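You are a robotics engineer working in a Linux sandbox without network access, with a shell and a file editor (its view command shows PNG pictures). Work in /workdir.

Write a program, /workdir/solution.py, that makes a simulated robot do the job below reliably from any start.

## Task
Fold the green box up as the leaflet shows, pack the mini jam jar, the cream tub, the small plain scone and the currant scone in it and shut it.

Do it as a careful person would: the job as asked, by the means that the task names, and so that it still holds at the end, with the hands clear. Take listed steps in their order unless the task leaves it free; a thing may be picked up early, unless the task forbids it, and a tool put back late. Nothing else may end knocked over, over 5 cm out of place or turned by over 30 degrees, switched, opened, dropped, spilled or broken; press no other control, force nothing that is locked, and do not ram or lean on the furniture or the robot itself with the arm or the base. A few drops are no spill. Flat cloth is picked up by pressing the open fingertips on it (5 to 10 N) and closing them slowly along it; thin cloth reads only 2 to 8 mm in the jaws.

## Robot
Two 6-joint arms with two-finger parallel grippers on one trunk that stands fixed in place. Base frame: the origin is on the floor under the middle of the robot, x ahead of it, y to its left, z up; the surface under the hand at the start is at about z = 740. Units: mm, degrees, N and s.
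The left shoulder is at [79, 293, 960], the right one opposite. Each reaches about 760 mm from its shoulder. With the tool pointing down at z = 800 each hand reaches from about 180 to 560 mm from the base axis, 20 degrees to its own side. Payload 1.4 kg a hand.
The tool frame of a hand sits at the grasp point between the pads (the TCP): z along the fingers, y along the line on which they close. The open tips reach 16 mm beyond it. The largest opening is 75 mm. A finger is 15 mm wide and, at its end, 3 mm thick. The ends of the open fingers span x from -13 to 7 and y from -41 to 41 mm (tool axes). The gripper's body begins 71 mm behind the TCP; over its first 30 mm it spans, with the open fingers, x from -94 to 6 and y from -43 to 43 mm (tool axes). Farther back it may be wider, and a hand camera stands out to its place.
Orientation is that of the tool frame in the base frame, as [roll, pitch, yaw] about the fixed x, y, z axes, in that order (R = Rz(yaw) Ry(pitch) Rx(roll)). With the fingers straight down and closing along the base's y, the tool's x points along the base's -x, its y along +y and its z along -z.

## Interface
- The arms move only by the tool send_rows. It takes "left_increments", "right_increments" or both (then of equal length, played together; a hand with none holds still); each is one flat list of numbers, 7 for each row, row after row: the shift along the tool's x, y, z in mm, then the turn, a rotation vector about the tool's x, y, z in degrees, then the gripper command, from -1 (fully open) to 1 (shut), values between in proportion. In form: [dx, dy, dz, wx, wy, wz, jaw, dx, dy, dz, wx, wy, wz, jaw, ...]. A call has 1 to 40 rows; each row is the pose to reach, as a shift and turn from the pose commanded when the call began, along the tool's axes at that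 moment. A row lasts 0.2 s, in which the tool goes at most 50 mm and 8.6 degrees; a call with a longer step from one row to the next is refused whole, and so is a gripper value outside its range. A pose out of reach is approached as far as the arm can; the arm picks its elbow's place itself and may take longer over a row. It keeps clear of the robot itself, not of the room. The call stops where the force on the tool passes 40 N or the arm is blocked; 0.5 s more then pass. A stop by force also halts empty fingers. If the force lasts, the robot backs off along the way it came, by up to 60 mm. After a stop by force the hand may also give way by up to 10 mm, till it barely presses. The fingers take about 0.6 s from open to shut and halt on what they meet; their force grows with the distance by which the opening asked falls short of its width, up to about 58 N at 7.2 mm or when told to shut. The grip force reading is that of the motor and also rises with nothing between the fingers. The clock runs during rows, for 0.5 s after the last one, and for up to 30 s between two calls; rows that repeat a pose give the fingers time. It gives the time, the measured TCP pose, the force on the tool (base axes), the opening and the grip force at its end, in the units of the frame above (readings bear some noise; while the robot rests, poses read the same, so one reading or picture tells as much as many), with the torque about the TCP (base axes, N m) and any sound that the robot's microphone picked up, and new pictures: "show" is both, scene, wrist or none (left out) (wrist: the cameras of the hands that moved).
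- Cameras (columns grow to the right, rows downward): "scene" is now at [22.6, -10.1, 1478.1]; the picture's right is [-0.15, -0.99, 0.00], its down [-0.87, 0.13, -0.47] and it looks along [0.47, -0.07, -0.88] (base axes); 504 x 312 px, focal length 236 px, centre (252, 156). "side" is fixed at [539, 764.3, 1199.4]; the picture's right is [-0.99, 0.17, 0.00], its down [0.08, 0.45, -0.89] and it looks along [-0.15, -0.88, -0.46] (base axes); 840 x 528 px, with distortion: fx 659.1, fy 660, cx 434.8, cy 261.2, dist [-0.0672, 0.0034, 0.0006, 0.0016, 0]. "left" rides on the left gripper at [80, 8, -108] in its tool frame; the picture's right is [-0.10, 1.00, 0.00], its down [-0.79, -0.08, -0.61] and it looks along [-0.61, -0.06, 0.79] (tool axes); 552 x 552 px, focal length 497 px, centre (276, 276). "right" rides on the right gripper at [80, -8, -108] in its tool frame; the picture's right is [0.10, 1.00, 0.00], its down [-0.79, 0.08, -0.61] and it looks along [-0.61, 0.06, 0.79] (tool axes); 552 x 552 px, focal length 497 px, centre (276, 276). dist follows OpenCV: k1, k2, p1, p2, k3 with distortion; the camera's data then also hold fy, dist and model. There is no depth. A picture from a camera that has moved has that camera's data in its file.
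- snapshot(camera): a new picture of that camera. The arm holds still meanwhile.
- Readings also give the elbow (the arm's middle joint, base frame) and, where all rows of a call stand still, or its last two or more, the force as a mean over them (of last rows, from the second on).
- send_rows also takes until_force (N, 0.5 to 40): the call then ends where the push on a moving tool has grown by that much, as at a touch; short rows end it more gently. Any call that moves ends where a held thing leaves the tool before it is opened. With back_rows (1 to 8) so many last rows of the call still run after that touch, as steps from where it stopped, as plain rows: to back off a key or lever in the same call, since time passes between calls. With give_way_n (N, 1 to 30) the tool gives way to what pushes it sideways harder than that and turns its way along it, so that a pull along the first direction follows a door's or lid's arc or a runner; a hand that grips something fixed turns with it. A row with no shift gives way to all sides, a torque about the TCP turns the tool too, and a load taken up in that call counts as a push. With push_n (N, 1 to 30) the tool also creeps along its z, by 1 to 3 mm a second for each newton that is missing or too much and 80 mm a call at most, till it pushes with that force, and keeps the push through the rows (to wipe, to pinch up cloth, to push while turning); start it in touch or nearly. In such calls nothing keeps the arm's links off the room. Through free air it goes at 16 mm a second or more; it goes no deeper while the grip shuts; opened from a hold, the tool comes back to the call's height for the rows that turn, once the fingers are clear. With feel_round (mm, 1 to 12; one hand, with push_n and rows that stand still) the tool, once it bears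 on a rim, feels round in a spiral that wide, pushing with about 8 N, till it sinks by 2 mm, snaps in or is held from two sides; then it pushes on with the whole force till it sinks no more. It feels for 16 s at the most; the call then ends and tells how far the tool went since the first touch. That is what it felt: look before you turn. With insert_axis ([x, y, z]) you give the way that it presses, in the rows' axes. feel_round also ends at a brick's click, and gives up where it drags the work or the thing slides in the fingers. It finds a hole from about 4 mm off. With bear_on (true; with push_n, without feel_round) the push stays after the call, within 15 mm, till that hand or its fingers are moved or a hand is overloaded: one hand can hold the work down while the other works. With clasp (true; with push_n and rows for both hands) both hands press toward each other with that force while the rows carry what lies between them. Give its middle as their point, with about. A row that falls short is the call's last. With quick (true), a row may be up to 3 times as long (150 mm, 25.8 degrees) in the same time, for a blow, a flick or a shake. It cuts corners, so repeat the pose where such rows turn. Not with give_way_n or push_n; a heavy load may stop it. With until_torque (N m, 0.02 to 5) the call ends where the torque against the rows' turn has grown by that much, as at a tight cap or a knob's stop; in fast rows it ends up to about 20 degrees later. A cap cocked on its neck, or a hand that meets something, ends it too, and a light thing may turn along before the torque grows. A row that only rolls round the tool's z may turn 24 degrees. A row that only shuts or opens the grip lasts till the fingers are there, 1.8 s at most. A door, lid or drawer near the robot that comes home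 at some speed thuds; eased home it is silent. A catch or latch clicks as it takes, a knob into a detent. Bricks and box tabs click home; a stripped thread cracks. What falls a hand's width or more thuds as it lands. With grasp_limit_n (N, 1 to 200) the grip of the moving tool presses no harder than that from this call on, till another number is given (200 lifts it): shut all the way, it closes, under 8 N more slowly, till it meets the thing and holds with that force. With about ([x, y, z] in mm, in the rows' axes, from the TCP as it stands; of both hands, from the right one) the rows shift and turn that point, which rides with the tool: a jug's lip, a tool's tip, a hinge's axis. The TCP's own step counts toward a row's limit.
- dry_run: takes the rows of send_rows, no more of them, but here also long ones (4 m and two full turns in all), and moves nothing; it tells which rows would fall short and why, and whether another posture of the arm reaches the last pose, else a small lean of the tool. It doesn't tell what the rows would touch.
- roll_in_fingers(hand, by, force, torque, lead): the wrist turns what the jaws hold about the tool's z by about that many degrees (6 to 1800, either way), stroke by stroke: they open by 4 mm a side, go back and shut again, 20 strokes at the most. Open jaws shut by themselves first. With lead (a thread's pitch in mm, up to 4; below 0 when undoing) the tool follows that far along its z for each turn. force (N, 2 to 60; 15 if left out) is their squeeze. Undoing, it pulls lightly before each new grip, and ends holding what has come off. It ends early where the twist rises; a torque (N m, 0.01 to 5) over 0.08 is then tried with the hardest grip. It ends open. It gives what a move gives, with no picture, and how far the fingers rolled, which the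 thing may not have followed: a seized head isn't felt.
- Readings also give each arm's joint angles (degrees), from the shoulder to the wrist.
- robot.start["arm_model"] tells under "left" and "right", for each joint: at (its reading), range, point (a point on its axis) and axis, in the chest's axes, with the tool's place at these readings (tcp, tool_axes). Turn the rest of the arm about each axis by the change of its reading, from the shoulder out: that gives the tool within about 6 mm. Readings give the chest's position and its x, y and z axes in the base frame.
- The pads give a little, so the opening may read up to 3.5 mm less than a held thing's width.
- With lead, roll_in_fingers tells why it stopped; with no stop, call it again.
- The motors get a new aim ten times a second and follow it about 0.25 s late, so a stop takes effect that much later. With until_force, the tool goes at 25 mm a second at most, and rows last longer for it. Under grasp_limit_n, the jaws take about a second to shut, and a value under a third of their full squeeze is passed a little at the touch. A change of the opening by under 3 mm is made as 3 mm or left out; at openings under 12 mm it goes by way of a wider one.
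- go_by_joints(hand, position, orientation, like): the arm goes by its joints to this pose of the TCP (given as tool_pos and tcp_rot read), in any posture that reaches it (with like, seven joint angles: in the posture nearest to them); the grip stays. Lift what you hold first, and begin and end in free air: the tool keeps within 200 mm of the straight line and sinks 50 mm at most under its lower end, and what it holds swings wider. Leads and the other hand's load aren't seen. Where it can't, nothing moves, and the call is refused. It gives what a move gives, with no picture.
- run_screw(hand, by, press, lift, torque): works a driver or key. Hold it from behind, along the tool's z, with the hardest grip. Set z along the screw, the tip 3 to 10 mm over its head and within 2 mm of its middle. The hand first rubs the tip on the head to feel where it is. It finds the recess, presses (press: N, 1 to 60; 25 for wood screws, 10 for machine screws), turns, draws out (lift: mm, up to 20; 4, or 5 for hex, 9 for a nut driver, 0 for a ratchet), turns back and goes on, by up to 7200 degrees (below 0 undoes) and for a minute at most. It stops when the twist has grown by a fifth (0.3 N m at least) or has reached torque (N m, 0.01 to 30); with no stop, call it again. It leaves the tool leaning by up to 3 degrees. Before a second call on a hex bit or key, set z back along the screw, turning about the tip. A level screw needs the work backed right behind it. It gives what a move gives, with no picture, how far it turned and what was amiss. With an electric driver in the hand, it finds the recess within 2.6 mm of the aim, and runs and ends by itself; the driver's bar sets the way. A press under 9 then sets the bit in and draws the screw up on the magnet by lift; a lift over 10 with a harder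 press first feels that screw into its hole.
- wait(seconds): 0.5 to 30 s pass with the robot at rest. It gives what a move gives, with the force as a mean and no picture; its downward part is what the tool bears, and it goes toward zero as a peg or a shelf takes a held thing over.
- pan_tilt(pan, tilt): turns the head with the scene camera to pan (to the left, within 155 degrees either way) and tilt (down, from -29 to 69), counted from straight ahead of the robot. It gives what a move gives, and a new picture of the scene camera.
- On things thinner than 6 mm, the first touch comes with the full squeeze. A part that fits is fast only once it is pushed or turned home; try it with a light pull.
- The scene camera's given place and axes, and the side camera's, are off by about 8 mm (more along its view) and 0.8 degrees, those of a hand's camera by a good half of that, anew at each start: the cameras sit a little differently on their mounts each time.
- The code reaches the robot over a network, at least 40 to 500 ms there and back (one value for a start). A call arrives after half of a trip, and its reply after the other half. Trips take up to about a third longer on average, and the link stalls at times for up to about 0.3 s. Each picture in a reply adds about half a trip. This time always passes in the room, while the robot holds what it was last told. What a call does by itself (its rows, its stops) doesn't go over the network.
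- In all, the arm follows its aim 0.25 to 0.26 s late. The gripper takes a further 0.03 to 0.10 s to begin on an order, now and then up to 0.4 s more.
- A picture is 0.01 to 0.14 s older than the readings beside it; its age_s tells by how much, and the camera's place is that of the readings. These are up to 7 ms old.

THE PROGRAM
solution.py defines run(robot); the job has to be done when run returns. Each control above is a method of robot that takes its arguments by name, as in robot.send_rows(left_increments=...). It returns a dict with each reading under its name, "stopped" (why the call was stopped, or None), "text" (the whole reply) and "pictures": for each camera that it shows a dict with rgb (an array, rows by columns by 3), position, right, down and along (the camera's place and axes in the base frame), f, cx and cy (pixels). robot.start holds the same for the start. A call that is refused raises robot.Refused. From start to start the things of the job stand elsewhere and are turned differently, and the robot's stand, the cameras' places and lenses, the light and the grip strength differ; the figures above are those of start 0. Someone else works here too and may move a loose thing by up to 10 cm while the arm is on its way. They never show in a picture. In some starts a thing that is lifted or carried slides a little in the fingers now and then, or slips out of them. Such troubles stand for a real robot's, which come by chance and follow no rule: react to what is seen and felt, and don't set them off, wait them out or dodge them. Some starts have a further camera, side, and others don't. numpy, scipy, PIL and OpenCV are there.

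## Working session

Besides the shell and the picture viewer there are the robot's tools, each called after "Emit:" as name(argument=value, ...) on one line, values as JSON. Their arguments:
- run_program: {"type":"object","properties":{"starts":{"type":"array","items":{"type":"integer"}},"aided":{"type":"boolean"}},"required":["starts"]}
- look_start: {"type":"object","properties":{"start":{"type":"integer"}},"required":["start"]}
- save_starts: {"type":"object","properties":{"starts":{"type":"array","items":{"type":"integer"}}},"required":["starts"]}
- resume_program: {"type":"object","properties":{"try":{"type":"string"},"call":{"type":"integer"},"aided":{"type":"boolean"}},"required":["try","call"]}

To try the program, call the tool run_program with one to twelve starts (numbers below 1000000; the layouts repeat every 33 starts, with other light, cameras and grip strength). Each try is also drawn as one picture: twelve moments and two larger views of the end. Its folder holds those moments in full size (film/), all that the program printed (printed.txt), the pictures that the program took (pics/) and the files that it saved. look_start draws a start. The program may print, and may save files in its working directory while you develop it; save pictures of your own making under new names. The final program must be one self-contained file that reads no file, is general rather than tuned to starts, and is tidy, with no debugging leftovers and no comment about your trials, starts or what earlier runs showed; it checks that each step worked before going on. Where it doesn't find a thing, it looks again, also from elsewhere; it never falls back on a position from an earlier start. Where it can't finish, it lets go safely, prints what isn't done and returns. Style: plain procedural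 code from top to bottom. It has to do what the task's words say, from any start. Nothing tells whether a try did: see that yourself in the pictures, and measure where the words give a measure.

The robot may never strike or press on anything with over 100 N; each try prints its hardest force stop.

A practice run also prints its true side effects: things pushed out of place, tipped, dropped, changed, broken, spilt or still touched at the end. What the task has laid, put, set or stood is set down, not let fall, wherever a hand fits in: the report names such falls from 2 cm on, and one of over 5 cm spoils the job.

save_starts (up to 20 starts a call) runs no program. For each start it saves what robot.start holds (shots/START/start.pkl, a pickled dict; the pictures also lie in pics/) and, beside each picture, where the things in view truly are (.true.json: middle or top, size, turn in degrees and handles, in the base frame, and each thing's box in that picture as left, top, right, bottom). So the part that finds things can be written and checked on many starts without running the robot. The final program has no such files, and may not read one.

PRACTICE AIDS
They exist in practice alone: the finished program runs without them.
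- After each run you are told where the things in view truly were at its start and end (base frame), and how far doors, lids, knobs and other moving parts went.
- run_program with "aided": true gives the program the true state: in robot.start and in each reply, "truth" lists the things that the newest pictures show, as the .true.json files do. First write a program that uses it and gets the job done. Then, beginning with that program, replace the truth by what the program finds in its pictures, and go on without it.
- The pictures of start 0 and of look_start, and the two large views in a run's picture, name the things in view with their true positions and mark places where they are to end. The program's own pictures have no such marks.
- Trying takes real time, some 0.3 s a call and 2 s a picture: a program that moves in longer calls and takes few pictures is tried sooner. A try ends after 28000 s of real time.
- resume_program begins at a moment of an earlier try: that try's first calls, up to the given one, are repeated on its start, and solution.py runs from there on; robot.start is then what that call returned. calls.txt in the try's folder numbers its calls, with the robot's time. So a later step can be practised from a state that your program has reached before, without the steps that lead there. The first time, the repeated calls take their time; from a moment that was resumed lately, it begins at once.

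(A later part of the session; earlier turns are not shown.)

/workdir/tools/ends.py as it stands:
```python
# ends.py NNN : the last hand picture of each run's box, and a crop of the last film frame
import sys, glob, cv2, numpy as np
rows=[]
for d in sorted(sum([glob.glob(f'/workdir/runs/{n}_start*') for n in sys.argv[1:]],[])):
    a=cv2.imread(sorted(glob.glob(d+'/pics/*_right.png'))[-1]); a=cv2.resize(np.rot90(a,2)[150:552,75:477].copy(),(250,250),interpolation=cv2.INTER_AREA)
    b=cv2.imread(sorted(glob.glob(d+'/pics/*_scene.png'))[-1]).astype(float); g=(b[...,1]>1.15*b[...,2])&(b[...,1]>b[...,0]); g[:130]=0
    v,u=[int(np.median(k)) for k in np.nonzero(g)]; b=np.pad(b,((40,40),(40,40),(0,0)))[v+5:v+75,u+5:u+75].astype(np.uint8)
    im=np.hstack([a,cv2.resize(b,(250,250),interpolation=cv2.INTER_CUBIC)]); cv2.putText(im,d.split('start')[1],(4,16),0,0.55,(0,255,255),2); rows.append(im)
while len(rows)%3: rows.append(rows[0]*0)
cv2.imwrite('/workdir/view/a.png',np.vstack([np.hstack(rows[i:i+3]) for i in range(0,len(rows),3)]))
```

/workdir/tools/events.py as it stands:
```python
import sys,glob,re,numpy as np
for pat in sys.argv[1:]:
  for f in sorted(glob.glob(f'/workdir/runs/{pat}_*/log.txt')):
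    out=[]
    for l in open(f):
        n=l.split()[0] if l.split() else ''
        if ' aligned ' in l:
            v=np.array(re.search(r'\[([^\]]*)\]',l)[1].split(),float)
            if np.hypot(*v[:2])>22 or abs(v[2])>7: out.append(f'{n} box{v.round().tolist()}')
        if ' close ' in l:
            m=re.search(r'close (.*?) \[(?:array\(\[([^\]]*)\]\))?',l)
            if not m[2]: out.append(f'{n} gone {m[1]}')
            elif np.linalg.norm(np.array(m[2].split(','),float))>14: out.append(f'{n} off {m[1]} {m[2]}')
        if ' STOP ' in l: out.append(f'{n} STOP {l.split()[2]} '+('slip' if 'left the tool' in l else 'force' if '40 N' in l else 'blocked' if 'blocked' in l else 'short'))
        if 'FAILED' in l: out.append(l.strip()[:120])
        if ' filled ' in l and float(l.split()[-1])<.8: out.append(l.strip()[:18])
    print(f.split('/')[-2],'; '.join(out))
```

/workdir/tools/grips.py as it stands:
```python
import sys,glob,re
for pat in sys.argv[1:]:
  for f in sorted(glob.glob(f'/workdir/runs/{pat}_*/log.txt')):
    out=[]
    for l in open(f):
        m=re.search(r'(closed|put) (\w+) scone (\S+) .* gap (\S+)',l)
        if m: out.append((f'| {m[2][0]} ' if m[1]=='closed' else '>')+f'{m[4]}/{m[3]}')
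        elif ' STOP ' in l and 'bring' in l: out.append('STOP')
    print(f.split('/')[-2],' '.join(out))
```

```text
truly, at the start (base frame, mm): green box middle [408.0, 127.0, 741.0], turned -57.0 degrees; mini jam jar middle [449.0, -279.0, 761.0], turned -21.0 degrees; green box inside top [411.0, 129.0, 743.0], turned -57.0 degrees; cream tub middle [483.0, -362.0, 757.0], turned -26.0 degrees; small plain scone middle [550.0, 396.0, 758.0], turned -25.0 degrees; currant scone middle [409.0, 374.0, 758.0], turned 73.0 degrees; green box right front ear middle [399.0, -30.0, 741.0], turned to -0.0 degrees (shut 90.0, open 0.0); striped candy cane middle [399.0, 484.0, 786.0], turned -90.0 degrees; green box front wall middle [329.0, 76.0, 741.0], turned to 0.0 degrees (shut 90.0, open 0.0); gingerbread fence middle [399.0, 568.0, 770.0], turned -90.0 degrees; pointed fir biscuit middle [449.0, 522.0, 791.0], turned -90.0 degrees; green box right outer wall middle [482.0, 13.0, 741.0], turned to 0.0 degrees (shut 90.0, open 0.0); red door biscuit middle [399.0, 651.0, 777.0], turned -90.0 degrees; green box right wall top middle [502.0, -18.0, 741.0], turned to 0.0 degrees (shut 90.0, open 0.0); flat-topped fir biscuit middle [449.0, 618.0, 785.0], turned -90.0 degrees; green box right inner wall middle [521.0, -48.0, 741.0], turned to 0.0 degrees (shut 90.0, open 0.0)
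truly, at the end (base frame, mm): green box middle [381.0, 5.0, 741.0], turned -89.0 degrees; mini jam jar middle [360.0, -41.0, 764.0], turned -28.0 degrees; green box inside top [385.0, 5.0, 743.0], turned -89.0 degrees; cream tub middle [359.0, 20.0, 760.0], turned -18.0 degrees; small plain scone middle [404.0, 54.0, 761.0], turned -34.0 degrees; currant scone middle [405.0, -9.0, 761.0], turned 59.0 degrees; striped candy cane middle [399.0, 484.0, 786.0], turned -90.0 degrees; pointed fir biscuit middle [449.0, 522.0, 791.0], turned -90.0 degrees; gingerbread fence middle [399.0, 568.0, 770.0], turned -90.0 degrees; gingerbread chimney middle [499.0, 487.0, 784.0], turned -90.0 degrees; flat-topped fir biscuit middle [449.0, 618.0, 785.0], turned -90.0 degrees; gingerbread side wall middle [499.0, 601.0, 784.0], turned -90.0 degrees; slotted biscuit stand middle [499.0, 570.0, 751.0], turned -90.0 degrees; gingerbread roof panel middle [549.0, 570.0, 798.0], turned -90.0 degrees; green box left wall top middle [379.0, 105.0, 808.0], turned to 80.8 degrees (shut 90.0, open 0.0); green box right wall top middle [382.0, -95.0, 808.0], turned to 82.0 degrees (shut 90.0, open 0.0)
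truly, parts that move: green box right front ear turns from 90 (shut) to 0 (open) degrees: -0 at the start, -73.4 to 172 on the way, 89.5 at the end; green box front wall turns from 90 (shut) to 0 (open) degrees: 0 at the start, 0 to 159.9 on the way, 89.2 at the end; green box right outer wall turns from 90 (shut) to 0 (open) degrees: 0 at the start, 0 to 90.4 on the way, 89.6 at the end; green box right wall top turns from 90 (shut) to 0 (open) degrees: 0 at the start, 0 to 98.3 on the way, 82 at the end; green box right inner wall turns from 90 (shut) to 0 (open) degrees: 0 at the start, 0 to 107 on the way, 97.3 at the end; green box left inner wall turns from 90 (shut) to 0 (open) degrees: 0 at the start, -0.3 to 112.3 on the way, 98.5 at the end; green box left wall top turns from 90 (shut) to 0 (open) degrees: 0 at the start, -0.4 to 98.5 on the way, 80.8 at the end; green box left outer wall turns from 90 (shut) to 0 (open) degrees: 0 at the start, 0 to 90.4 on the way, 89.6 at the end

start 2222: the program ran to its end; ended at 1056 s after 489 calls; force stops 0; side effects: none; picture: runs/134_start2222/film.png
truly, at the start (base frame, mm): green box middle [327.0, -141.0, 742.0], turned -129.0 degrees; mini jam jar middle [515.0, -304.0, 764.0], turned 146.0 degrees; green box inside top [330.0, -144.0, 743.0], turned -129.0 degrees; cream tub middle [368.0, -336.0, 760.0], turned 103.0 degrees; small plain scone middle [402.0, 213.0, 758.0], turned 104.0 degrees; currant scone middle [385.0, 293.0, 758.0], turned 158.0 degrees; green box back wall middle [401.0, -201.0, 741.0], turned to -0.0 degrees (shut 90.0, open 0.0); green box left front ear middle [335.0, 16.0, 741.0], turned to -0.0 degrees (shut 90.0, open 0.0); green box right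 back ear middle [319.0, -299.0, 742.0], turned to 0.0 degrees (shut 90.0, open 0.0); green box right outer wall middle [241.0, -248.0, 742.0], turned to 0.0 degrees (shut 90.0, open 0.0); green box lid middle [473.0, -259.0, 741.0], turned to 0.0 degrees (shut 90.0, open 0.0); green box right lid wing middle [400.0, -350.0, 741.0], turned to -0.0 degrees (shut 90.0, open 0.0); green box left wall top middle [436.0, -7.0, 742.0], turned to -0.0 degrees (shut 90.0, open 0.0); green box right wall top middle [218.0, -276.0, 742.0], turned to -0.0 degrees (shut 90.0, open 0.0); green box left outer wall middle [413.0, -35.0, 742.0], turned to -0.0 degrees (shut 90.0, open 0.0); green box left inner wall middle [458.0, 21.0, 742.0], turned to -0.0 degrees (shut 90.0, open 0.0)
truly, at the end (base frame, mm): green box middle [383.0, -28.0, 741.0], turned -89.0 degrees; mini jam jar middle [407.0, -49.0, 764.0], turned 148.0 degrees; green box inside top [387.0, -28.0, 743.0], turned -89.0 degrees; cream tub middle [407.0, 12.0, 760.0], turned 114.0 degrees; small plain scone middle [358.0, -11.0, 761.0], turned 119.0 degrees; currant scone middle [359.0, -71.0, 761.0], turned 116.0 degrees; striped candy cane middle [299.0, 384.0, 786.0], turned -90.0 degrees; pointed fir biscuit middle [349.0, 422.0, 791.0], turned -90.0 degrees; gingerbread fence middle [299.0, 468.0, 770.0], turned -90.0 degrees; gingerbread chimney middle [399.0, 387.0, 784.0], turned -90.0 degrees; flat-topped fir biscuit middle [349.0, 518.0, 785.0], turned -90.0 degrees; gingerbread side wall middle [399.0, 501.0, 784.0], turned -90.0 degrees; red door biscuit middle [299.0, 551.0, 777.0], turned -90.0 degrees; gingerbread roof panel middle [449.0, 470.0, 798.0], turned -90.0 degrees; slotted biscuit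 stand middle [399.0, 470.0, 751.0], turned -90.0 degrees; doorway gable middle [499.0, 470.0, 815.0], turned -90.0 degrees
truly, parts that move: green box back wall turns from 90 (shut) to 0 (open) degrees: -0 at the start, -0 to 91.1 on the way, 91.1 at the end; green box left front ear turns from 90 (shut) to 0 (open) degrees: -0 at the start, -74.5 to 172 on the way, 89.5 at the end; green box right back ear turns from 90 (shut) to 0 (open) degrees: 0 at the start, 0 to 172 on the way, 89.6 at the end; green box right outer wall turns from 90 (shut) to 0 (open) degrees: 0 at the start, 0 to 90.4 on the way, 89.6 at the end; green box lid turns from 90 (shut) to 0 (open) degrees: 0 at the start, -8.3 to 91.1 on the way, 91 at the end; green box right lid wing turns from 90 (shut) to 0 (open) degrees: -0 at the start, -0 to 172 on the way, 91.2 at the end; green box left wall top turns from 90 (shut) to 0 (open) degrees: -0 at the start, -0.9 to 99 on the way, 82.3 at the end; green box right wall top turns from 90 (shut) to 0 (open) degrees: -0 at the start, -0.1 to 98.8 on the way, 82.2 at the end

start 2223: the program ran to its end; ended at 918 s after 476 calls; force stops 0; side effects: none; picture: runs/134_start2223/film.png
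truly, at the start (base frame, mm): green box middle [367.0, -13.0, 741.0], turned -82.0 degrees; mini jam jar middle [324.0, -343.0, 761.0], turned 73.0 degrees; green box inside top [371.0, -12.0, 743.0], turned -82.0 degrees; cream tub middle [479.0, -371.0, 757.0], turned -134.0 degrees; small plain scone middle [545.0, 155.0, 761.0], turned 162.0 degrees; currant scone middle [440.0, 213.0, 758.0], turned 109.0 degrees; striped candy cane middle [299.0, 384.0, 786.0], turned -90.0 degrees; pointed fir biscuit middle [349.0, 422.0, 791.0], turned -90.0 degrees; gingerbread fence middle [299.0, 468.0, 770.0], turned -90.0 degrees; green box right inner wall middle [396.0, -219.0, 741.0], turned to 0.0 degrees (shut 90.0, open 0.0); gingerbread chimney middle [399.0, 387.0, 784.0], turned -90.0 degrees; flat-topped fir biscuit middle [349.0, 518.0, 785.0], turned -90.0 degrees; green box right wall top middle [391.0, -184.0, 741.0], turned to 0.0 degrees (shut 90.0, open 0.0); gingerbread side wall middle [399.0, 501.0, 784.0], turned -90.0 degrees; red door biscuit middle [299.0, 551.0, 777.0], turned -90.0 degrees; green box right outer wall middle [386.0, -148.0, 741.0], turned to 0.0 degrees (shut 90.0, open 0.0)
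truly, at the end (base frame, mm): green box middle [391.0, -31.0, 741.0], turned -89.0 degrees; mini jam jar middle [413.0, 9.0, 764.0], turned 105.0 degrees; green box inside top [395.0, -31.0, 743.0], turned -89.0 degrees; cream tub middle [415.0, -52.0, 760.0], turned -154.0 degrees; small plain scone middle [363.0, -14.0, 761.0], turned 179.0 degrees; currant scone middle [367.0, -74.0, 761.0], turned 123.0 degrees; striped candy cane middle [299.0, 384.0, 786.0], turned -90.0 degrees; pointed fir biscuit middle [349.0, 422.0, 791.0], turned -90.0 degrees; gingerbread fence middle [299.0, 468.0, 770.0], turned -90.0 degrees; gingerbread chimney middle [399.0, 387.0, 784.0], turned -90.0 degrees; flat-topped fir biscuit middle [349.0, 518.0, 785.0], turned -90.0 degrees; gingerbread side wall middle [399.0, 501.0, 784.0], turned -90.0 degrees; red door biscuit middle [299.0, 551.0, 777.0], turned -90.0 degrees; gingerbread roof panel middle [449.0, 470.0, 798.0], turned -90.0 degrees; slotted biscuit stand middle [399.0, 470.0, 751.0], turned -90.0 degrees; doorway gable middle [499.0, 470.0, 815.0], turned -90.0 degrees
truly, parts that move: green box right inner wall turns from 90 (shut) to 0 (open) degrees: 0 at the start, 0 to 109 on the way, 97.2 at the end; green box right wall top turns from 90 (shut) to 0 (open) degrees: 0 at the start, 0 to 98.3 on the way, 82.2 at the end; green box right outer wall turns from 90 (shut) to 0 (open) degrees: 0 at the start, 0 to 90.4 on the way, 89.6 at the end; green box right front ear turns from 90 (shut) to 0 (open) degrees: -0 at the start, -74 to 172 on the way, 89.5 at the end; green box front wall turns from 90 (shut) to 0 (open) degrees: 0 at the start, 0 to 160.2 on the way, 89.3 at the end; green box back wall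 turns from 90 (shut) to 0 (open) degrees: -0 at the start, -0 to 91.1 on the way, 91.1 at the end; green box left outer wall turns from 90 (shut) to 0 (open) degrees: -0 at the start, -0 to 90.4 on the way, 89.6 at the end; green box left front ear turns from 90 (shut) to 0 (open) degrees: -0 at the start, -74 to 172 on the way, 89.5 at the end

start 2224: the program ran to its end; ended at 960 s after 499 calls; force stops 0; side effects: none; picture: runs/134_start2224/film.png
truly, at the start (base frame, mm): green box middle [320.0, -7.0, 741.0], turned -108.0 degrees; mini jam jar middle [527.0, -205.0, 761.0], turned 76.0 degrees; green box inside top [324.0, -8.0, 743.0], turned -108.0 degrees; cream tub middle [434.0, -286.0, 757.0], turned 33.0 degrees; small plain scone middle [387.0, 321.0, 758.0], turned 10.0 degrees; currant scone middle [572.0, 281.0, 758.0], turned 140.0 degrees; green box right outer wall middle [279.0, -137.0, 741.0], turned to 0.0 degrees (shut 90.0, open 0.0); green box left inner wall middle [383.0, 192.0, 741.0], turned to 0.0 degrees (shut 90.0, open 0.0); green box left wall top middle [372.0, 158.0, 741.0], turned to 0.0 degrees (shut 90.0, open 0.0); green box right back ear middle [371.0, -156.0, 741.0], turned to 0.0 degrees (shut 90.0, open 0.0); green box right wall top middle [268.0, -171.0, 741.0], turned to 0.0 degrees (shut 90.0, open 0.0); green box left outer wall middle [361.0, 123.0, 741.0], turned to 0.0 degrees (shut 90.0, open 0.0); green box left front ear middle [270.0, 143.0, 741.0], turned to -0.0 degrees (shut 90.0, open 0.0); green box right inner wall middle [257.0, -206.0, 741.0], turned to 0.0 degrees (shut 90.0, open 0.0); green box right front ear middle [193.0, -100.0, 741.0], turned to -0.0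 degrees (shut 90.0, open 0.0); green box back wall middle [411.0, -35.0, 741.0], turned to -0.0 degrees (shut 90.0, open 0.0)
truly, at the end (base frame, mm): green box middle [389.0, 12.0, 741.0], turned -89.0 degrees; mini jam jar middle [410.0, -9.0, 764.0], turned 64.0 degrees; green box inside top [393.0, 12.0, 743.0], turned -89.0 degrees; cream tub middle [365.0, -35.0, 760.0], turned 30.0 degrees; small plain scone middle [361.0, 30.0, 761.0], turned -66.0 degrees; currant scone middle [404.0, 56.0, 761.0], turned 147.0 degrees; striped candy cane middle [299.0, 434.0, 786.0], turned -90.0 degrees; pointed fir biscuit middle [349.0, 472.0, 791.0], turned -90.0 degrees; gingerbread chimney middle [399.0, 437.0, 784.0], turned -90.0 degrees; gingerbread fence middle [299.0, 518.0, 770.0], turned -90.0 degrees; flat-topped fir biscuit middle [349.0, 568.0, 785.0], turned -90.0 degrees; gingerbread side wall middle [399.0, 551.0, 784.0], turned -90.0 degrees; gingerbread roof panel middle [449.0, 520.0, 798.0], turned -90.0 degrees; red door biscuit middle [299.0, 601.0, 777.0], turned -90.0 degrees; slotted biscuit stand middle [399.0, 520.0, 751.0], turned -90.0 degrees; doorway gable middle [499.0, 520.0, 815.0], turned -90.0 degrees
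truly, parts that move: green box right outer wall turns from 90 (shut) to 0 (open) degrees: 0 at the start, 0 to 90.4 on the way, 89.6 at the end; green box left inner wall turns from 90 (shut) to 0 (open) degrees: 0 at the start, 0 to 107.8 on the way, 97.2 at the end; green box left wall top turns from 90 (shut) to 0 (open) degrees: 0 at the start, -0.2 to 98.5 on the way, 82.1 at the end; green box right back ear turns from 90 (shut) to 0 (open) degrees: 0 at the start, 0 to 172 on the way, 89.6 at the end; green box right wall top turns from 90 (shut) to 0 (open) degrees: 0 at the start, -0.2 to 98.6 on the way, 82.5 at the end; green box left outer wall turns from 90 (shut) to 0 (open) degrees: 0 at the start, 0 to 90.4 on the way, 89.6 at the end; green box left front ear turns from 90 (shut) to 0 (open) degrees: -0 at the start, -71.9 to 172 on the way, 89.6 at the end; green box right inner wall turns from 90 (shut) to 0 (open) degrees: 0 at the start, -0.1 to 109.4 on the way, 96.9 at the end

start 2225: the program ran to its end; ended at 905 s after 467 calls; force stops 0; side effects: none; picture: runs/134_start2225/film.png
truly, at the start (base frame, mm): green box middle [405.0, -33.0, 741.0], turned -87.0 degrees; mini jam jar middle [544.0, -250.0, 761.0], turned -159.0 degrees; green box inside top [409.0, -32.0, 743.0], turned -87.0 degrees; cream tub middle [544.0, -432.0, 757.0], turned -12.0 degrees; small plain scone middle [523.0, 219.0, 758.0], turned 166.0 degrees; currant scone middle [344.0, 275.0, 758.0], turned 103.0 degrees; green box left front ear middle [306.0, 90.0, 741.0], turned to -0.0 degrees (shut 90.0, open 0.0); green box front wall middle [311.0, -38.0, 741.0], turned to 0.0 degrees (shut 90.0, open 0.0); green box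 left outer wall middle [398.0, 104.0, 741.0], turned to 0.0 degrees (shut 90.0, open 0.0); green box left wall top middle [396.0, 140.0, 741.0], turned to 0.0 degrees (shut 90.0, open 0.0); green box left inner wall middle [394.0, 176.0, 741.0], turned to 0.0 degrees (shut 90.0, open 0.0); green box left back ear middle [492.0, 100.0, 741.0], turned to 0.0 degrees (shut 90.0, open 0.0); green box right front ear middle [319.0, -165.0, 741.0], turned to -0.0 degrees (shut 90.0, open 0.0); green box back wall middle [500.0, -27.0, 741.0], turned to -0.0 degrees (shut 90.0, open 0.0); green box right inner wall middle [417.0, -241.0, 741.0], turned to 0.0 degrees (shut 90.0, open 0.0); striped candy cane middle [349.0, 384.0, 786.0], turned -90.0 degrees
truly, at the end (base frame, mm): green box middle [391.0, -41.0, 741.0], turned -88.0 degrees; mini jam jar middle [411.0, 1.0, 764.0], turned -162.0 degrees; green box inside top [395.0, -41.0, 743.0], turned -88.0 degrees; cream tub middle [414.0, -59.0, 760.0], turned 4.0 degrees; small plain scone middle [368.0, -25.0, 761.0], turned 176.0 degrees; currant scone middle [370.0, -84.0, 761.0], turned 105.0 degrees; striped candy cane middle [349.0, 384.0, 786.0], turned -90.0 degrees; gingerbread fence middle [349.0, 468.0, 770.0], turned -90.0 degrees; pointed fir biscuit middle [399.0, 422.0, 791.0], turned -90.0 degrees; red door biscuit middle [349.0, 551.0, 777.0], turned -90.0 degrees; flat-topped fir biscuit middle [399.0, 518.0, 785.0], turned -90.0 degrees; gingerbread chimney middle [449.0, 387.0, 784.0], turned -90.0 degrees; gingerbread side wall middle [449.0, 501.0, 784.0], turned -90.0 degrees; gingerbread roof panel middle [499.0, 470.0, 798.0], turned -90.0 degrees; slotted biscuit stand middle [449.0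, 470.0, 751.0], turned -90.0 degrees; doorway gable middle [549.0, 470.0, 815.0], turned -90.0 degrees
truly, parts that move: green box left front ear turns from 90 (shut) to 0 (open) degrees: -0 at the start, -75.4 to 172 on the way, 89.6 at the end; green box front wall turns from 90 (shut) to 0 (open) degrees: 0 at the start, 0 to 160.6 on the way, 89.3 at the end; green box left outer wall turns from 90 (shut) to 0 (open) degrees: 0 at the start, 0 to 90.4 on the way, 89.6 at the end; green box left wall top turns from 90 (shut) to 0 (open) degrees: 0 at the start, -0.6 to 98.4 on the way, 81 at the end; green box left inner wall turns from 90 (shut) to 0 (open) degrees: 0 at the start, -0.5 to 109.9 on the way, 98.3 at the end; green box left back ear turns from 90 (shut) to 0 (open) degrees: 0 at the start, -1.2 to 171 on the way, 89.6 at the end; green box right front ear turns from 90 (shut) to 0 (open) degrees: -0 at the start, -75.4 to 172 on the way, 89.6 at the end; green box back wall turns from 90 (shut) to 0 (open) degrees: -0 at the start, -0 to 91.1 on the way, 91.1 at the end

start 2226: the program ran to its end; ended at 976 s after 477 calls; force stops 0; side effects: none; picture: runs/134_start2226/film.png
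truly, at the start (base frame, mm): green box middle [419.0, -14.0, 741.0], turned -95.0 degrees; mini jam jar middle [561.0, -213.0, 761.0], turned 58.0 degrees; green box inside top [423.0, -14.0, 743.0], turned -95.0 degrees; cream tub middle [494.0, -301.0, 757.0], turned 26.0 degrees; small plain scone middle [524.0, 263.0, 758.0], turned -17.0 degrees; currant scone middle [493.0, 391.0, 758.0], turned 132.0 degrees; green box right front ear middle [314.0, -132.0, 741.0], turned to -0.0 degrees (shut 90.0, open 0.0); green box left inner wall middle [437.0, 194.0, 741.0], turned to 0.0 degrees (shut 90.0, open 0.0); green box left wall top middle [434.0, 159.0, 741.0], turned to 0.0 degrees (shut 90.0, open 0.0); green box front wall middle [325.0, -5.0, 741.0], turned to 0.0 degrees (shut 90.0, open 0.0); green box left front ear middle [337.0, 122.0, 741.0], turned to -0.0 degrees (shut 90.0, open 0.0); green box right outer wall middle [406.0, -150.0, 741.0], turned to 0.0 degrees (shut 90.0, open 0.0); green box left outer wall middle [431.0, 122.0, 741.0], turned to 0.0 degrees (shut 90.0, open 0.0); green box right wall top middle [403.0, -186.0, 741.0], turned to 0.0 degrees (shut 90.0, open 0.0); green box right inner wall middle [400.0, -221.0, 741.0], turned to 0.0 degrees (shut 90.0, open 0.0); green box left back ear middle [523.0, 105.0, 741.0], turned to 0.0 degrees (shut 90.0, open 0.0)
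truly, at the end (base frame, mm): green box middle [390.0, 3.0, 741.0], turned -89.0 degrees; mini jam jar middle [413.0, -18.0, 764.0], turned 47.0 degrees; green box inside top [394.0, 3.0, 743.0], turned -89.0 degrees; cream tub middle [412.0, 43.0, 760.0], turned 30.0 degrees; small plain scone middle [366.0, -41.0, 761.0], turned -13.0 degrees; currant scone middle [368.0, 20.0, 761.0], turned 121.0 degrees; striped candy cane middle [399.0, 484.0, 786.0], turned -90.0 degrees; pointed fir biscuit middle [449.0, 522.0, 791.0], turned -90.0 degrees; gingerbread fence middle [399.0, 568.0, 770.0], turned -90.0 degrees; gingerbread chimney middle [499.0, 487.0, 784.0], turned -90.0 degrees; flat-topped fir biscuit middle [449.0, 618.0, 785.0], turned -90.0 degrees; red door biscuit middle [399.0, 651.0, 777.0], turned -90.0 degrees; gingerbread side wall middle [499.0, 601.0, 784.0], turned -90.0 degrees; slotted biscuit stand middle [499.0, 570.0, 751.0], turned -90.0 degrees; gingerbread roof panel middle [549.0, 570.0, 798.0], turned -90.0 degrees; green box right wall top middle [391.0, -97.0, 808.0], turned to 83.8 degrees (shut 90.0, open 0.0)
truly, parts that move: green box right front ear turns from 90 (shut) to 0 (open) degrees: -0 at the start, -74.4 to 172 on the way, 89.5 at the end; green box left inner wall turns from 90 (shut) to 0 (open) degrees: 0 at the start, -0.2 to 102.5 on the way, 96.9 at the end; green box left wall top turns from 90 (shut) to 0 (open) degrees: 0 at the start, -0.3 to 98.5 on the way, 82.4 at the end; green box front wall turns from 90 (shut) to 0 (open) degrees: 0 at the start, 0 to 160.3 on the way, 89.3 at the end; green box left front ear turns from 90 (shut) to 0 (open) degrees: -0 at the start, -74.4 to 172 on the way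, 89.5 at the end; green box right outer wall turns from 90 (shut) to 0 (open) degrees: 0 at the start, 0 to 90.4 on the way, 89.6 at the end; green box left outer wall turns from 90 (shut) to 0 (open) degrees: 0 at the start, 0 to 90.4 on the way, 89.6 at the end; green box right wall top turns from 90 (shut) to 0 (open) degrees: 0 at the start, 0 to 98.7 on the way, 83.8 at the end
```

```bash
cd /workdir; rm -rf src_134; cp -r src src_134; python3 tools/events.py 134 | cut -c1-400; cat runs/134_*/printed.txt; for d in runs/134_*; do echo $d $(grep CMP $d/log.txt | tail -1 | grep -o "Li=[^ ]* Tu=[^ ]*") $(grep -c "click" $d/log.txt); done; python3 tools/grips.py 134; rm -f view/a.png; python3 tools/ends.py 134
```

```text
134_start2207 
134_start2216 
134_start2217 #390 STOP grip/set_jaws slip
134_start2218 #235 STOP fold_left/raise_side force; #402 filled 0.0
134_start2219 
134_start2220 #163 STOP fold_front_wall/sweep force; #370 STOP grip/set_jaws slip
134_start2221 
134_start2222 
134_start2223 #384 STOP grip/set_jaws slip
134_start2224 #341 STOP grip/set_jaws slip
134_start2225 #355 STOP grip/set_jaws slip
134_start2226 
runs/134_start2207 Li=92 Tu=90? 4
runs/134_start2216 Li=92 Tu=86/89 4
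runs/134_start2217 Li=91 Tu=86? 4
runs/134_start2218 Li=90 Tu=87/89 4
runs/134_start2219 Li=91 Tu=87? 4
runs/134_start2220 Li=91 Tu=86? 4
runs/134_start2221 Li=89/91 Tu=90 4
runs/134_start2222 Li=92 Tu=85? 4
runs/134_start2223 Li=90 Tu=87? 4
runs/134_start2224 Li=92 Tu=86? 4
runs/134_start2225 Li=90/91 Tu=86? 4
runs/134_start2226 Li=91 Tu=85/88 4
134_start2207 | f 42.0/3.1 >42.0/2.7 | s 42.0/2.9 >42.0/3.1 | s 42.0/3.1 >42.0/2.7 | f 43.0/2.1 >43.0/1.8 | s 42.0/3.0 >42.0/3.1
134_start2216 | f 42.0/3.4 >42.0/3.4 | f 42.1/3.5 >42.1/2.6 | s 42.1/3.3 >42.1/3.1
134_start2217 | f 41.8/3.5 >41.8/3.1 | s 41.9/3.4 >41.9/3.1 | s 43.0/2.3 >43.0/1.9 | f 41.6/2.1 >41.6/2.9
134_start2218 | f 42.1/3.1 >42.1/3.4 | f 42.0/2.4 >42.0/3.0 | s 42.0/3.3 >42.0/3.6 | s 43.6/2.3 >43.6/2.0
134_start2219 | s 42.0/3.0 >42.0/2.7 | f 42.0/3.5 >42.0/3.0 | s 42.2/3.5 >42.2/3.1 | f 43.4/2.2 >43.4/2.2
134_start2220 | f 41.9/3.0 >41.9/3.2 | s 42.2/2.8 >42.2/2.8 | f 41.9/3.5 >41.9/3.5 | s 41.2/3.9 >41.2/4.4
134_start2221 | f 42.1/2.9 >41.8/2.8 | s 41.8/3.1 >41.8/3.0 | f 43.6/1.9 >43.2/2.0
134_start2222 | s 42.1/3.1 >42.1/3.2 | f 43.3/1.9 >43.3/2.9 | s 41.7/3.0 >41.7/3.1 | f 43.3/2.5 >43.3/2.3
134_start2223 | s 41.6/2.5 >41.6/3.2 | f 42.2/2.8 >42.2/2.8 | s 41.6/2.8 >41.6/3.0 | f 41.0/4.3 >41.0/3.8
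134_start2224 | f 42.1/3.3 >42.0/3.1 | s 42.0/3.6 >41.9/2.9 | s 40.7/3.4 >40.7/3.6 | f 42.4/2.6 >42.4/2.9
134_start2225 | f 42.1/3.0 >42.1/3.2 | s 42.2/3.1 >42.2/2.7 | f 41.6/3.2 >41.6/3.2 | s 42.4/2.5 >42.4/2.6
134_start2226 | f 41.7/2.5 >41.7/3.2 | s 43.3/1.8 >43.3/2.3 | f 41.7/3.1 >41.7/3.0 | s 43.3/2.3 >43.3/1.9
```

View /workdir/view/a.png

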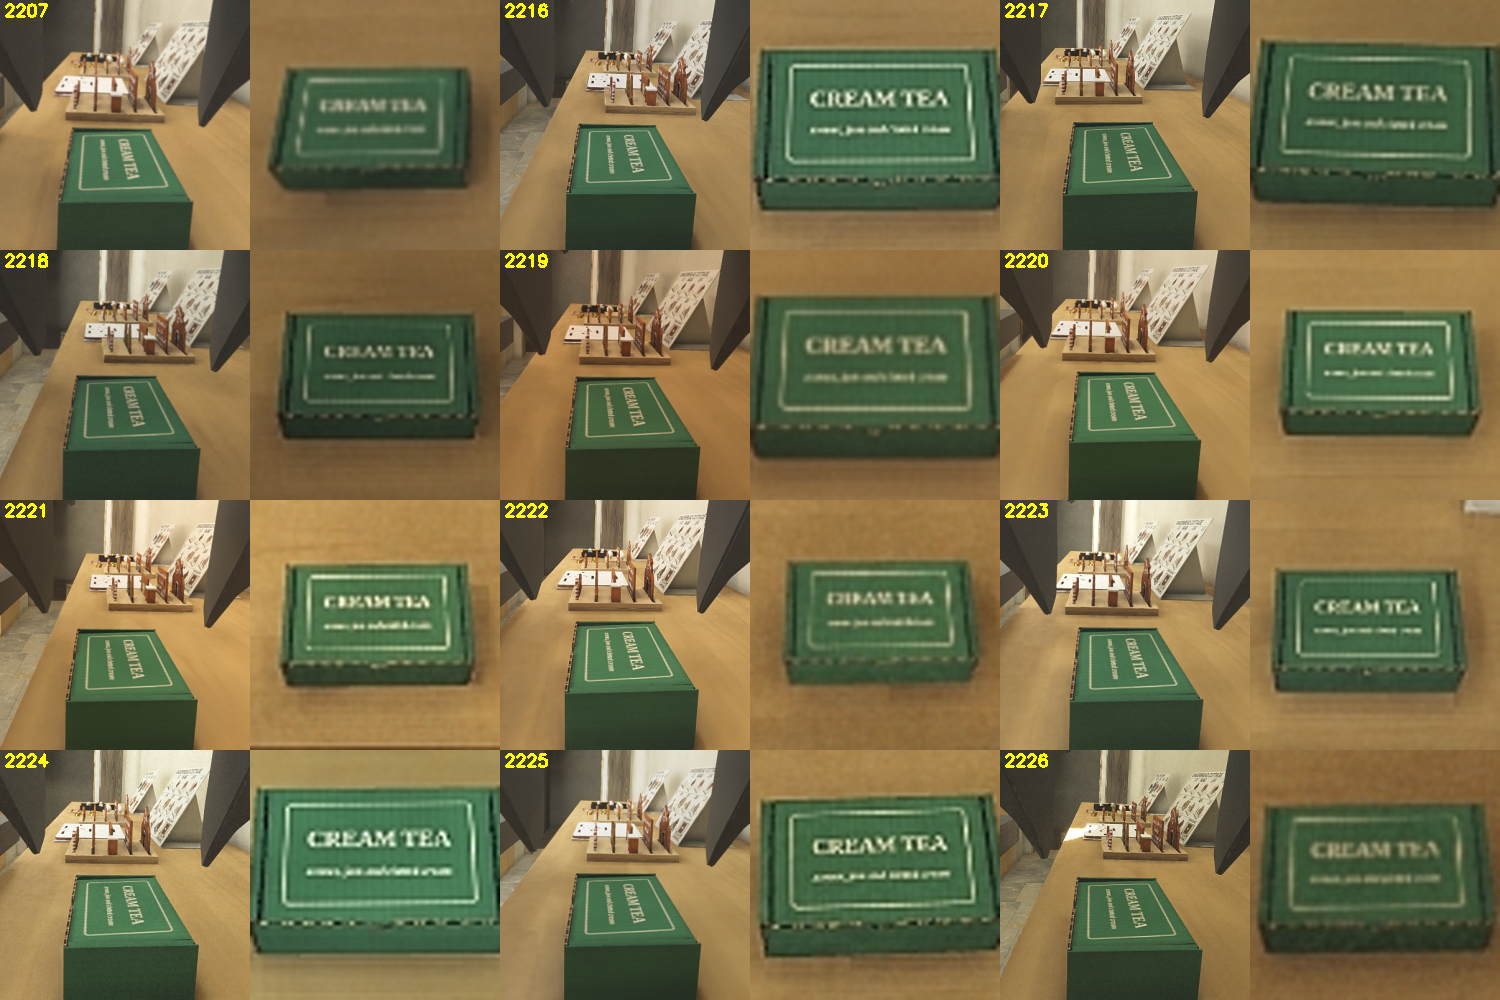

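```bash
cd /workdir && grep -n -B6 -A8 "STOP fold_left" runs/134_start2218/log.txt | cut -c1-240; echo; grep -n -B8 -A10 "STOP fold_front" runs/134_start2220/log.txt | cut -c1-240; sed -n 1,330p src/g_fold.py
```

```text
106-#223 aligned [8.2 7.5 0.8] [('back', 41, 25)]
107-#223 CMP  [  1.9 395.   -1.6] d[0.9 0.  0.4] Fr=88 Ba=32 lFrEa=95/93 lBaEa=92? rFrEa=-39 rBaEa=91/89
108-#226 ear l tip [-98.9  78.8  52.9] err [0.8 1.3 2. ] F [-0.4 -1.7  0.8] gap 2.0 
109-#232 aligned [6.  4.5 0. ] [('back', 44, 28)]
110-#232 CMP  [  2.5 396.4  -2.3] d[1.5 0.4 0.7] Fr=88 Ba=36/38 lFrEa=95/93 lBaEa=92? rFrEa=-39 rBaEa=91
111-#235 EXTRA {'stopped in row 3 (left hand)': 'the force on the tool passed its limit at 40 N (the readings are from after the stop); the commanded pose is now the measured one'}
112:#235 STOP fold_left/raise_side stopped in row 3 (left hand): the force on the tool passed its limit at 40 N (the readings are from after the stop); the commanded pose is now the measured one []
113-#243 aligned [ 6.  -9.   1.5] [('left outer', 40, 45)]
114-#243 CMP  [ 12.9 383.3  -1.1] d[0.9 1.3 0.9] Fr=88/89 Ba=36 lOu=43 lFrEa=95/93 lBaEa=92? rFrEa=-39 rBaEa=91/89
115-#248 aligned [-3.8  0.   0. ] [('floor', 0, 6)]
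116-#248 CMP  [ 13.  382.1  -1.1] d[1.  0.1 0.9] Fr=88? Ba=36? lOu=42/41 lFrEa=95/93 lBaEa=92/90 rFrEa=-39 rBaEa=91/89
117-#248 SAVED fold_left
118-#251 front l tip [-58.5 -64.1  39.4] err [-0.6 -1.5 -1.5] F [-1.6 -0.5  2.5] gap 2.2 
119-#254 aligned [-3.8  4.5 -1. ] [('back', 36, 29)]
120-#254 CMP  [ -0.2 387.8   0.1] d[ 1.8 -0.2  0.1] Fr=88 Ba=35 lOu=42/41 lFrEa=95/93 lBaEa=92/90 rFrEa=-39 rBaEa=91?

72-#156 sweep 46 lag 1.7 force 4.0 [ 37.7 -98.   30.5]
73-#157 sweep 58 lag -3.6 force 4.8 [ 37.4 -84.5  41.1]
74-#158 sweep 75 lag -1.7 force 5.2 [ 37.1 -73.5  45.7]
75-#159 sweep 90 lag -1.9 force 5.7 [ 37.3 -61.5  48.6]
76-#160 sweep 105 lag -3.4 force 6.1 [ 37.5 -47.5  46.9]
77-#161 sweep 123 lag -2.2 force 6.3 [ 37.4 -35.6  41.8]
78-#162 sweep 138 lag 0.6 force 6.4 [ 37.7 -27.6  35.1]
79-#163 EXTRA {'stopped in row 2 (left hand)': 'the force on the tool passed its limit at 40 N (the readings are from after the stop); the commanded pose is now the measured one'}
80:#163 STOP fold_front_wall/sweep stopped in row 2 (left hand): the force on the tool passed its limit at 40 N (the readings are from after the stop); the commanded pose is now the measured one []
81-#165 sweep 151 lag 1.8 force 7.3 [ 35.9 -19.6  29.6]
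82-#166 sweep 161 lag 6.5 force 9.0 [ 35.8 -17.5  25.4]
83-#167 sweep 165 lag 4.1 force 11 [ 35.3 -15.   20.4]
84-#175 aligned [-4.5  8.2  1. ] [('floor', 17, 18), ('front', 86, 90), ('left front ear', -36, -33)]
85-#175 CMP  [ 34.7 410.6   1.4] d[ 0.7 -6.7 -0.6] Fl=18 Fr=86? Ba=17? lFrEa=-32 rFrEa=-33 rBaEa=90
86-#175 stays 85.5982861705604
87-#175 SAVED fold_front_wall
88-#178 front r tip [ 58.2 -48.   74.9] err [ 0.2 -1.6 -1.3] F [ 1.1 -0.5  0.3] gap 2.2 
89-#181 aligned [5.2 3.  1. ] [('back', 17, 14)]
90-#181 CMP  [ 34.8 387.9  -0.2] d[ 0.8 -5.1 -0.2] Fr=88 Ba=16 lFrEa=-33 rFrEa=-33 rBaEa=90
# ---------------------------------------------------------------- poses and looks for the folding

def folded(angles):
    """The estimate with some creases set otherwise."""
    x = S.x.copy()
    x[[CREASE[name] for name in angles]] = list(angles.values())
    return x


def on_panel(angles, name, point, off=0):
    """Where a point of the flat blank lies, so far off its panel's middle plane, and the panel's axes."""
    rotations, shifts = panel_frames(folded(angles))
    k = NAMES.index(name)
    return rotations[k] @ (*point, off) + shifts[k], rotations[k]


def touch(angles, name, point, off, yaw, lean, force=0, gap=0, finger=0):
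    """A fingertip at a point of a panel, pushing it the way it folds."""
    place, axes = on_panel(angles, name, point, off)
    return pose(*place, yaw + S.x[BOX][2], turned(lean, S.x[BOX][2]), gap, finger, axes[:, 2] * force)


def astride(angles, name, point, heading, flip, gap=0):
    """The jaws on either face of a panel, the hand lying in its plane toward a heading."""
    place, axes = on_panel(angles, name, point)
    along, across = -np.array([cos(heading), sin(heading), 0]), flip * np.array([-sin(heading), cos(heading), 0])
    return pose_of(place, axes @ np.c_[across, np.cross(along, across), along], gap)


def box_shift(x, y, z):
    return np.r_[turned((x, y), S.x[BOX][2]), z]


def agreement(shots, x):
    """About how many more square mm of green than of other colours the box would cover in pictures."""
    rotations, shifts = panel_frames(x)
    total = 0
    for shot in shots:
        mask = np.zeros(shot.green.shape, np.uint8)
        for k, name in enumerate(NAMES):
            corners = np.array(PANELS[name][3]) @ rotations[k][:, :2].T + shifts[k]
            cv2.fillPoly(mask, [np.int32(np.clip(project(shot, corners) - 0.5, -4000, 4000) * 8)], 1, shift=3)
        covered = (mask > shot.hidden)
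        scale = np.linalg.norm(shot.eye - (*x[BOX][:2], 0)) / shot.f
        total += (2 * np.count_nonzero(shot.green[covered] > 0.13) - covered.sum()) * scale ** 2
    return total


def scan(shots, index, values, cost):
    """The one value for some entries of the estimate that fits the pictures best. Leaving the present
    value has a cost for each unit."""
    x, scores = S.x.copy(), []
    for value in values:
        x[index] = value
        scores.append(agreement(shots, x) - min(cost * abs(value - S.x[index[0]]), 1200))
    return values[np.argmax(scores)]


def align(shots, scans, reach):
    """Bring the estimate near enough to the pictures for the fit by edges. Each scan names creases and
    the range that they may be in; reach is how far the box may have slid."""
    expected = S.x.copy()
    for share in (1, 0.5, 0.25):
        for *names, low, high in scans:
            index = [CREASE[name] for name in names]
            S.x[index] = expected[index]
            S.x[index] = scan(shots, index, np.arange(low, high + 1, 3), 80)
            expect(index, None, 3, afresh=True)
        for k, span in zip(range(BOX.start, BOX.stop), (reach, reach, reach / 3)):
            S.x[k] = scan(shots, [k], S.x[k] + np.linspace(-span, span, 11) * share, 0)
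    log("aligned", S.x[BOX] - expected[BOX], [(s[0], round(expected[CREASE[s[0]]]), round(crease(s[0]))) for s in scans])  #DEV
    expect(BOX, None, [4, 4, 1.2])


def study(shots, scans=()):
    """Correct the estimate by pictures, searching wider if the box is not where it was left.
    Returns whether any of them fits."""
    before = S.x.copy(), S.cov.copy()
    note_study(shots, scans)  #DEV
    for reach in (15, 60, 120, 0):
        align(shots, scans, reach)
        fitted = False
        for shot in shots:
            aim_camera(shot)
            fitted = fit_box(shot) or fitted
        if fitted:
            compare()  #DEV
            return True
        S.x, S.cov = before[0].copy(), before[1].copy()
    return False


def glance(*scans, hands=()):
    """Look at the box with the head and with any hands that stand by. Returns the head's picture."""
    for pan in HEAD_PANS:
        shots = [head_shot(pan)]
        keep_truth()  #DEV
        shots += [take(hand) for hand in hands]
        keep_truth(True)  #DEV
        if study(shots, scans):
            return shots[0]
    raise Failed("the box is not to be made out")


def standby_pose(hand):
    """Beside the box, with a view of its walls or, once it is packed, of its lid."""
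    s = SIDE[hand]
    if len(S.packed) == len(THINGS):
        return on_box(pose(s * 225, -25, 190, s * 80, (s * 42, -6), 75))
    return on_box(pose(s * 205, -35, 150, s * 75, (s * 6, 0), 75))


def stand_by(hand):
    if np.linalg.norm((here(hand) - standby_pose(hand))[:7]) > 25:
        travel(hand, standby_pose(hand), 150)
    if S.arm[hand].unsure:
        jump(hand, standby_pose(hand))


def inspect(hand, *scans):
    """Look at the box with the head and, from beside it, with a hand."""
    stand_by(hand)
    glance(*scans, hands=[hand])


def let_go(hand, gap, shift=(0, 0, 70)):
    """Ease off, open the jaws, and leave by a shift in the box frame."""
    p = changed(here(hand), gap=gap)
    move(hand, changed(here(hand)), p, p, p, changed(p, box_shift(*shift)), step=20)


def grips_card(hand):
    return 0.9 < S.reply[hand + "_finger_gap"] < 8


# ---------------------------------------------------------------- front and back wall

def press_floor(brace=0, meanwhile=None):
    """Hold the floor down with the left hand, bracing it toward the robot by some newtons. The right
    hand may take up the load as the floor sinks: meanwhile gives its pose for each share of it."""
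    p, shares = on_box(pose(-28, 20, 3, -4, (-20, 8))), (0.15, 0.3, 0.45, 0.6, 0.8, 1)
    if np.linalg.norm(tip("left") - p[:3]) > 14:
        travel("left", changed(p, z=10 + 44 * sin(crease("floor"))), 120)
        move("left", p, step=5)
        paths = {"left": [changed(p, push=share * box_shift(0, -brace, -22)) for share in shares]}
        if meanwhile:
            paths["right"] = [meanwhile(min(share / 0.45, 1)) for share in shares]
        move_both(paths, step=14)
        state("left", "floor")  #DEV
    expect_crease("floor", 0, 0)


def draw_up_ear(hand, tilt):
    """Nothing gets under the flat blank, so an ear is drawn up by the friction at its edge."""
    s, name = SIDE[hand], hand + " back ear"

    def at_edge(angle, inward=0, up=0):
        p = touch({name: angle}, name, (s * 157.4, 89), -0.5, 0, (s * (tilt - 0.6 * angle), -pitch))
        return changed(p, 0.08 * pitch * Z, push=on_panel({name: angle}, name, (0, 0))[1] @ (-s * inward, 0, up))

    for pitch in range(0, 25, 4):
        if reaches(hand, at_edge(35), margin=8):
            break
    log("pitch", pitch)  #DEV
    travel(hand, changed(at_edge(0), box_shift(s * 6, 0, 12)), 100)
    move(hand, changed(at_edge(0), box_shift(s * 4, 0, 0), push=-4 * Z), at_edge(0, 6.5, -6), step=5)
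    state(hand, "edge")  #DEV
    move(hand, *[at_edge(a, 6.5, min(a / 18, 0.8)) for a in range(0, 43, 7)], step=10, spin=5)
    peek("lifted", hand)  #DEV
    move(hand, *[changed(here(hand), box_shift(s * x, 0, z)) for x, z in ((0, 0), (15, 20), (40, 30))], step=15)
    expect_crease(name, 10, 7)


def fold_back_ear(hand):
    """Get under a back ear and press it flat, so that it stays upright."""
    s, name = SIDE[hand], hand + " back ear"

    def at(angle, force=0):
        out, off, tilt = (np.interp(angle, (0, 50, 120), v) for v in ((47, 42, 42), (-8, -3, -3), (50, 40, 18)))
        p = touch({name: angle}, name, (s * (EAR_X + out), 100), off, s * angle / 8.5, (s * tilt, -10), force)
        return changed(p, z=max(p[2], 3), push=p[8:11])

    travel(hand, changed(at(0), box_shift(s * 30, 0, 30)), 110)
    move(hand, changed(at(0), box_shift(s * 25, 0, 5)), changed(at(0), box_shift(s * 15, 0, 0)), at(0), step=9)
    move(hand, *[at(a, a / 70) for a in range(15, 170, 15)], at(172, 3), at(172, 3), step=14)
    peek("flat", hand)  #DEV
    move(hand, at(150, 1), at(120), at(90), changed(at(85), box_shift(s * 10, 0, 60)), step=20)
    expect_crease(name, 90, 3)
    expect(CREASE["back"], None, 0.2 * crease("back"))
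    inspect(hand, (name, -12, 110))
    return crease(name) > 60


def ear_grip(ear, angle, lean, gap=0, force=0):
    """The jaws on the left or right back ear, with the back wall at an angle."""
    y, z = turned((40, 33), angle) + (WALL_Y, CARD / 2)
    return on_box(pose(SIDE[ear] * EAR_X, y, z, 0, (0, lean), gap, push=-force * Z))


def longest_stroke(hand, ear):
    """By how much a hand can turn the back wall in one grip: from its reach to its camera's lowest."""
    leans = [lean for lean in range(-30, 3) if reaches(hand, ear_grip(ear, crease("back"), lean), margin=10)]
    return max(leans, default=-30) + 57


def swing_back_wall(hand, ear, end):
    """Take the back wall by an ear and turn it up. Returns the hand's pose for each angle."""
    start, lean = crease("back"), min(longest_stroke(hand, ear) - 57, max(end - crease("back") - 51, -12))

    def at(angle, gap=0, force=0):
        return ear_grip(ear, angle, lean - (angle - start), gap, force)

    for _ in range(3):
        travel(hand, changed(ear_grip(ear, start, lean - 12, 36), box_shift(0, -15, 70)), 150)
        move(hand, at(start, 36), step=20)
        set_jaws(hand, 0)
        state(hand, "ear")  #DEV
        if grips_card(hand):
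            move(hand, *[at(a, 0, 4.5) for a in np.linspace(start, end, 5)[1:]], step=10, spin=5)
            peek("swung", "scene")  #DEV
            return at
        let_go(hand, 36, (0, -15, 70))
        inspect(hand)
    raise Failed("the back wall's ear could not be gripped")


def bend_back_wall(hand, ear, end):
    """Bend the back wall so that it keeps a part of the angle."""
    end = min(end, crease("back") + longest_stroke(hand, ear))
    at, stays = swing_back_wall(hand, ear, end), 0.6 * (end - 14)
    move(hand, at(stays + 8, 0, 2), step=10, spin=5)
    let_go(hand, 36, (0, -20, 70))
    expect_crease("back", stays - 2, 3)


def fold_first_ear():
    press_floor()
    inspect("right")
    for tilt in (14, 12, 16, 13, 15, 11, 17, 14):
        press_floor()
        draw_up_ear("right", tilt)
        inspect("right")
        if crease("right back ear") > 7 and fold_back_ear("right"):
            break
    else:
        raise Failed("no ear of the flat box could be lifted")
    let_go("left", 0)
    aside, short, askew = S.sites["front wall"] - S.x[BOX]
    if abs(aside) > 20 or short > 12 or abs(askew) > 7:
        bring_blank(S.sites["front wall"])


def start_back_wall():
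    """Bend the back wall by its first ear. The blank then rocks back and lifts its front."""
    hand = "right" if longest_stroke("right", "right") > 38 else "left"
    log("strokes", [longest_stroke(h, "right") for h in HANDS])  #DEV
    rest(OTHER[hand])
    for end in (51, 56, 60):
        bend_back_wall(hand, "right", end)
        expect_crease("floor", crease("back"), 3)
        inspect(hand, ("back", "floor", 0, 40))
        if crease("floor") > 12:
            return
    raise Failed("the back wall does not stay bent")


def rock_back():
    """Tip the blank back on its lid, which lifts its front off the table."""
    p = on_box(pose(40, 150, 5, 0, (15, -25)))
    travel("right", changed(p, z=60), 130)
    move("right", p, changed(p, z=60), step=12)
    expect_crease("floor", crease("back"), 3)
    inspect("right", ("floor", 0, 30))


def fold_front_wall():
    """Get a finger under the front wall and press it over so far that it stays upright."""
    def at(angle, force=0):
        gap, x, y = (np.interp(angle, (25, 90, 150), v) for v in ((72, 42, 32), (22, 26, 26), (-38, -31, -29)))
        off = -2 - 19 * sin(max(90 + y - angle, 0))
        return touch({"floor": 0, "front": angle}, "front", (34, -WALL_Y - 47), off, 88, (x, y), force, gap, -1)

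    for _ in range(4):
        start = max(crease("front") - 8, 22)
        if start > 22:
            press_floor(3.5)
        elif crease("floor") < 12:
            rock_back()
        travel("right", changed(at(start), box_shift(0, -34, 42)), 130)
        move("right", at(start), step=14)
        if start == 22:
            press_floor(3.5, lambda share: at(22 + 6 * share, 1.6 * share))
        expect_crease("front", start + 3, 6)
        glance()
        peek("pressed", "scene"); state("right")  #DEV
        angle, force = sweep("right", at, start + 6, 165, 1.9, 11)
        if 135 < angle < 156:
            angle, force = sweep("right", at, angle, 163, force, 17)
        peek("over", "scene")  #DEV
        farthest = tip("right")
        move("right", *[at(a, force * (a - 90) / 80) for a in (150, 130, 110, 90)], at(75),
             changed(at(75), box_shift(0, -25, 45)), step=20)
        let_go("left", 0, (0, 0, 120))
        stand_by("left")
        expect_crease("front", 86, 3)
        expect_crease("floor", crease("back"), 3)
        for hand in HANDS:
            expect_crease(hand + " front ear", -36, 6)
        inspect("right", ("floor", 0, 30), ("front", 0, 100), ("left front ear", "right front ear", -45, 6))
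        _, y, z = to_box(farthest)
        stays = min(0.6 * (np.degrees(np.arctan2(z - CARD, -WALL_Y - y)) - 13), crease("front"))
        log("stays", stays)  #DEV
        if stays > 77:
            return
        expect_crease("front", stays, 4)
    raise Failed("the front wall does not stay up")


def front_grip(hand, angles, gap=0, force=0):
    s = SIDE[hand]
    return changed(astride(angles, "front", (s * 58, -100), s * 18 - 90, s, gap), push=-force * Z)


def carry_box(hand, site):
    """Take the box, which a hand holds by its front wall, to a site and hold it down there. A long way
    leads round by the front, to keep the lid off what stands behind."""
    upright = {"floor": 0, "front": 88}
    way = [changed(front_grip(hand, upright), 6 * Z)]
    expect(BOX, site)
    way.append(changed(front_grip(hand, upright), 6 * Z))
```

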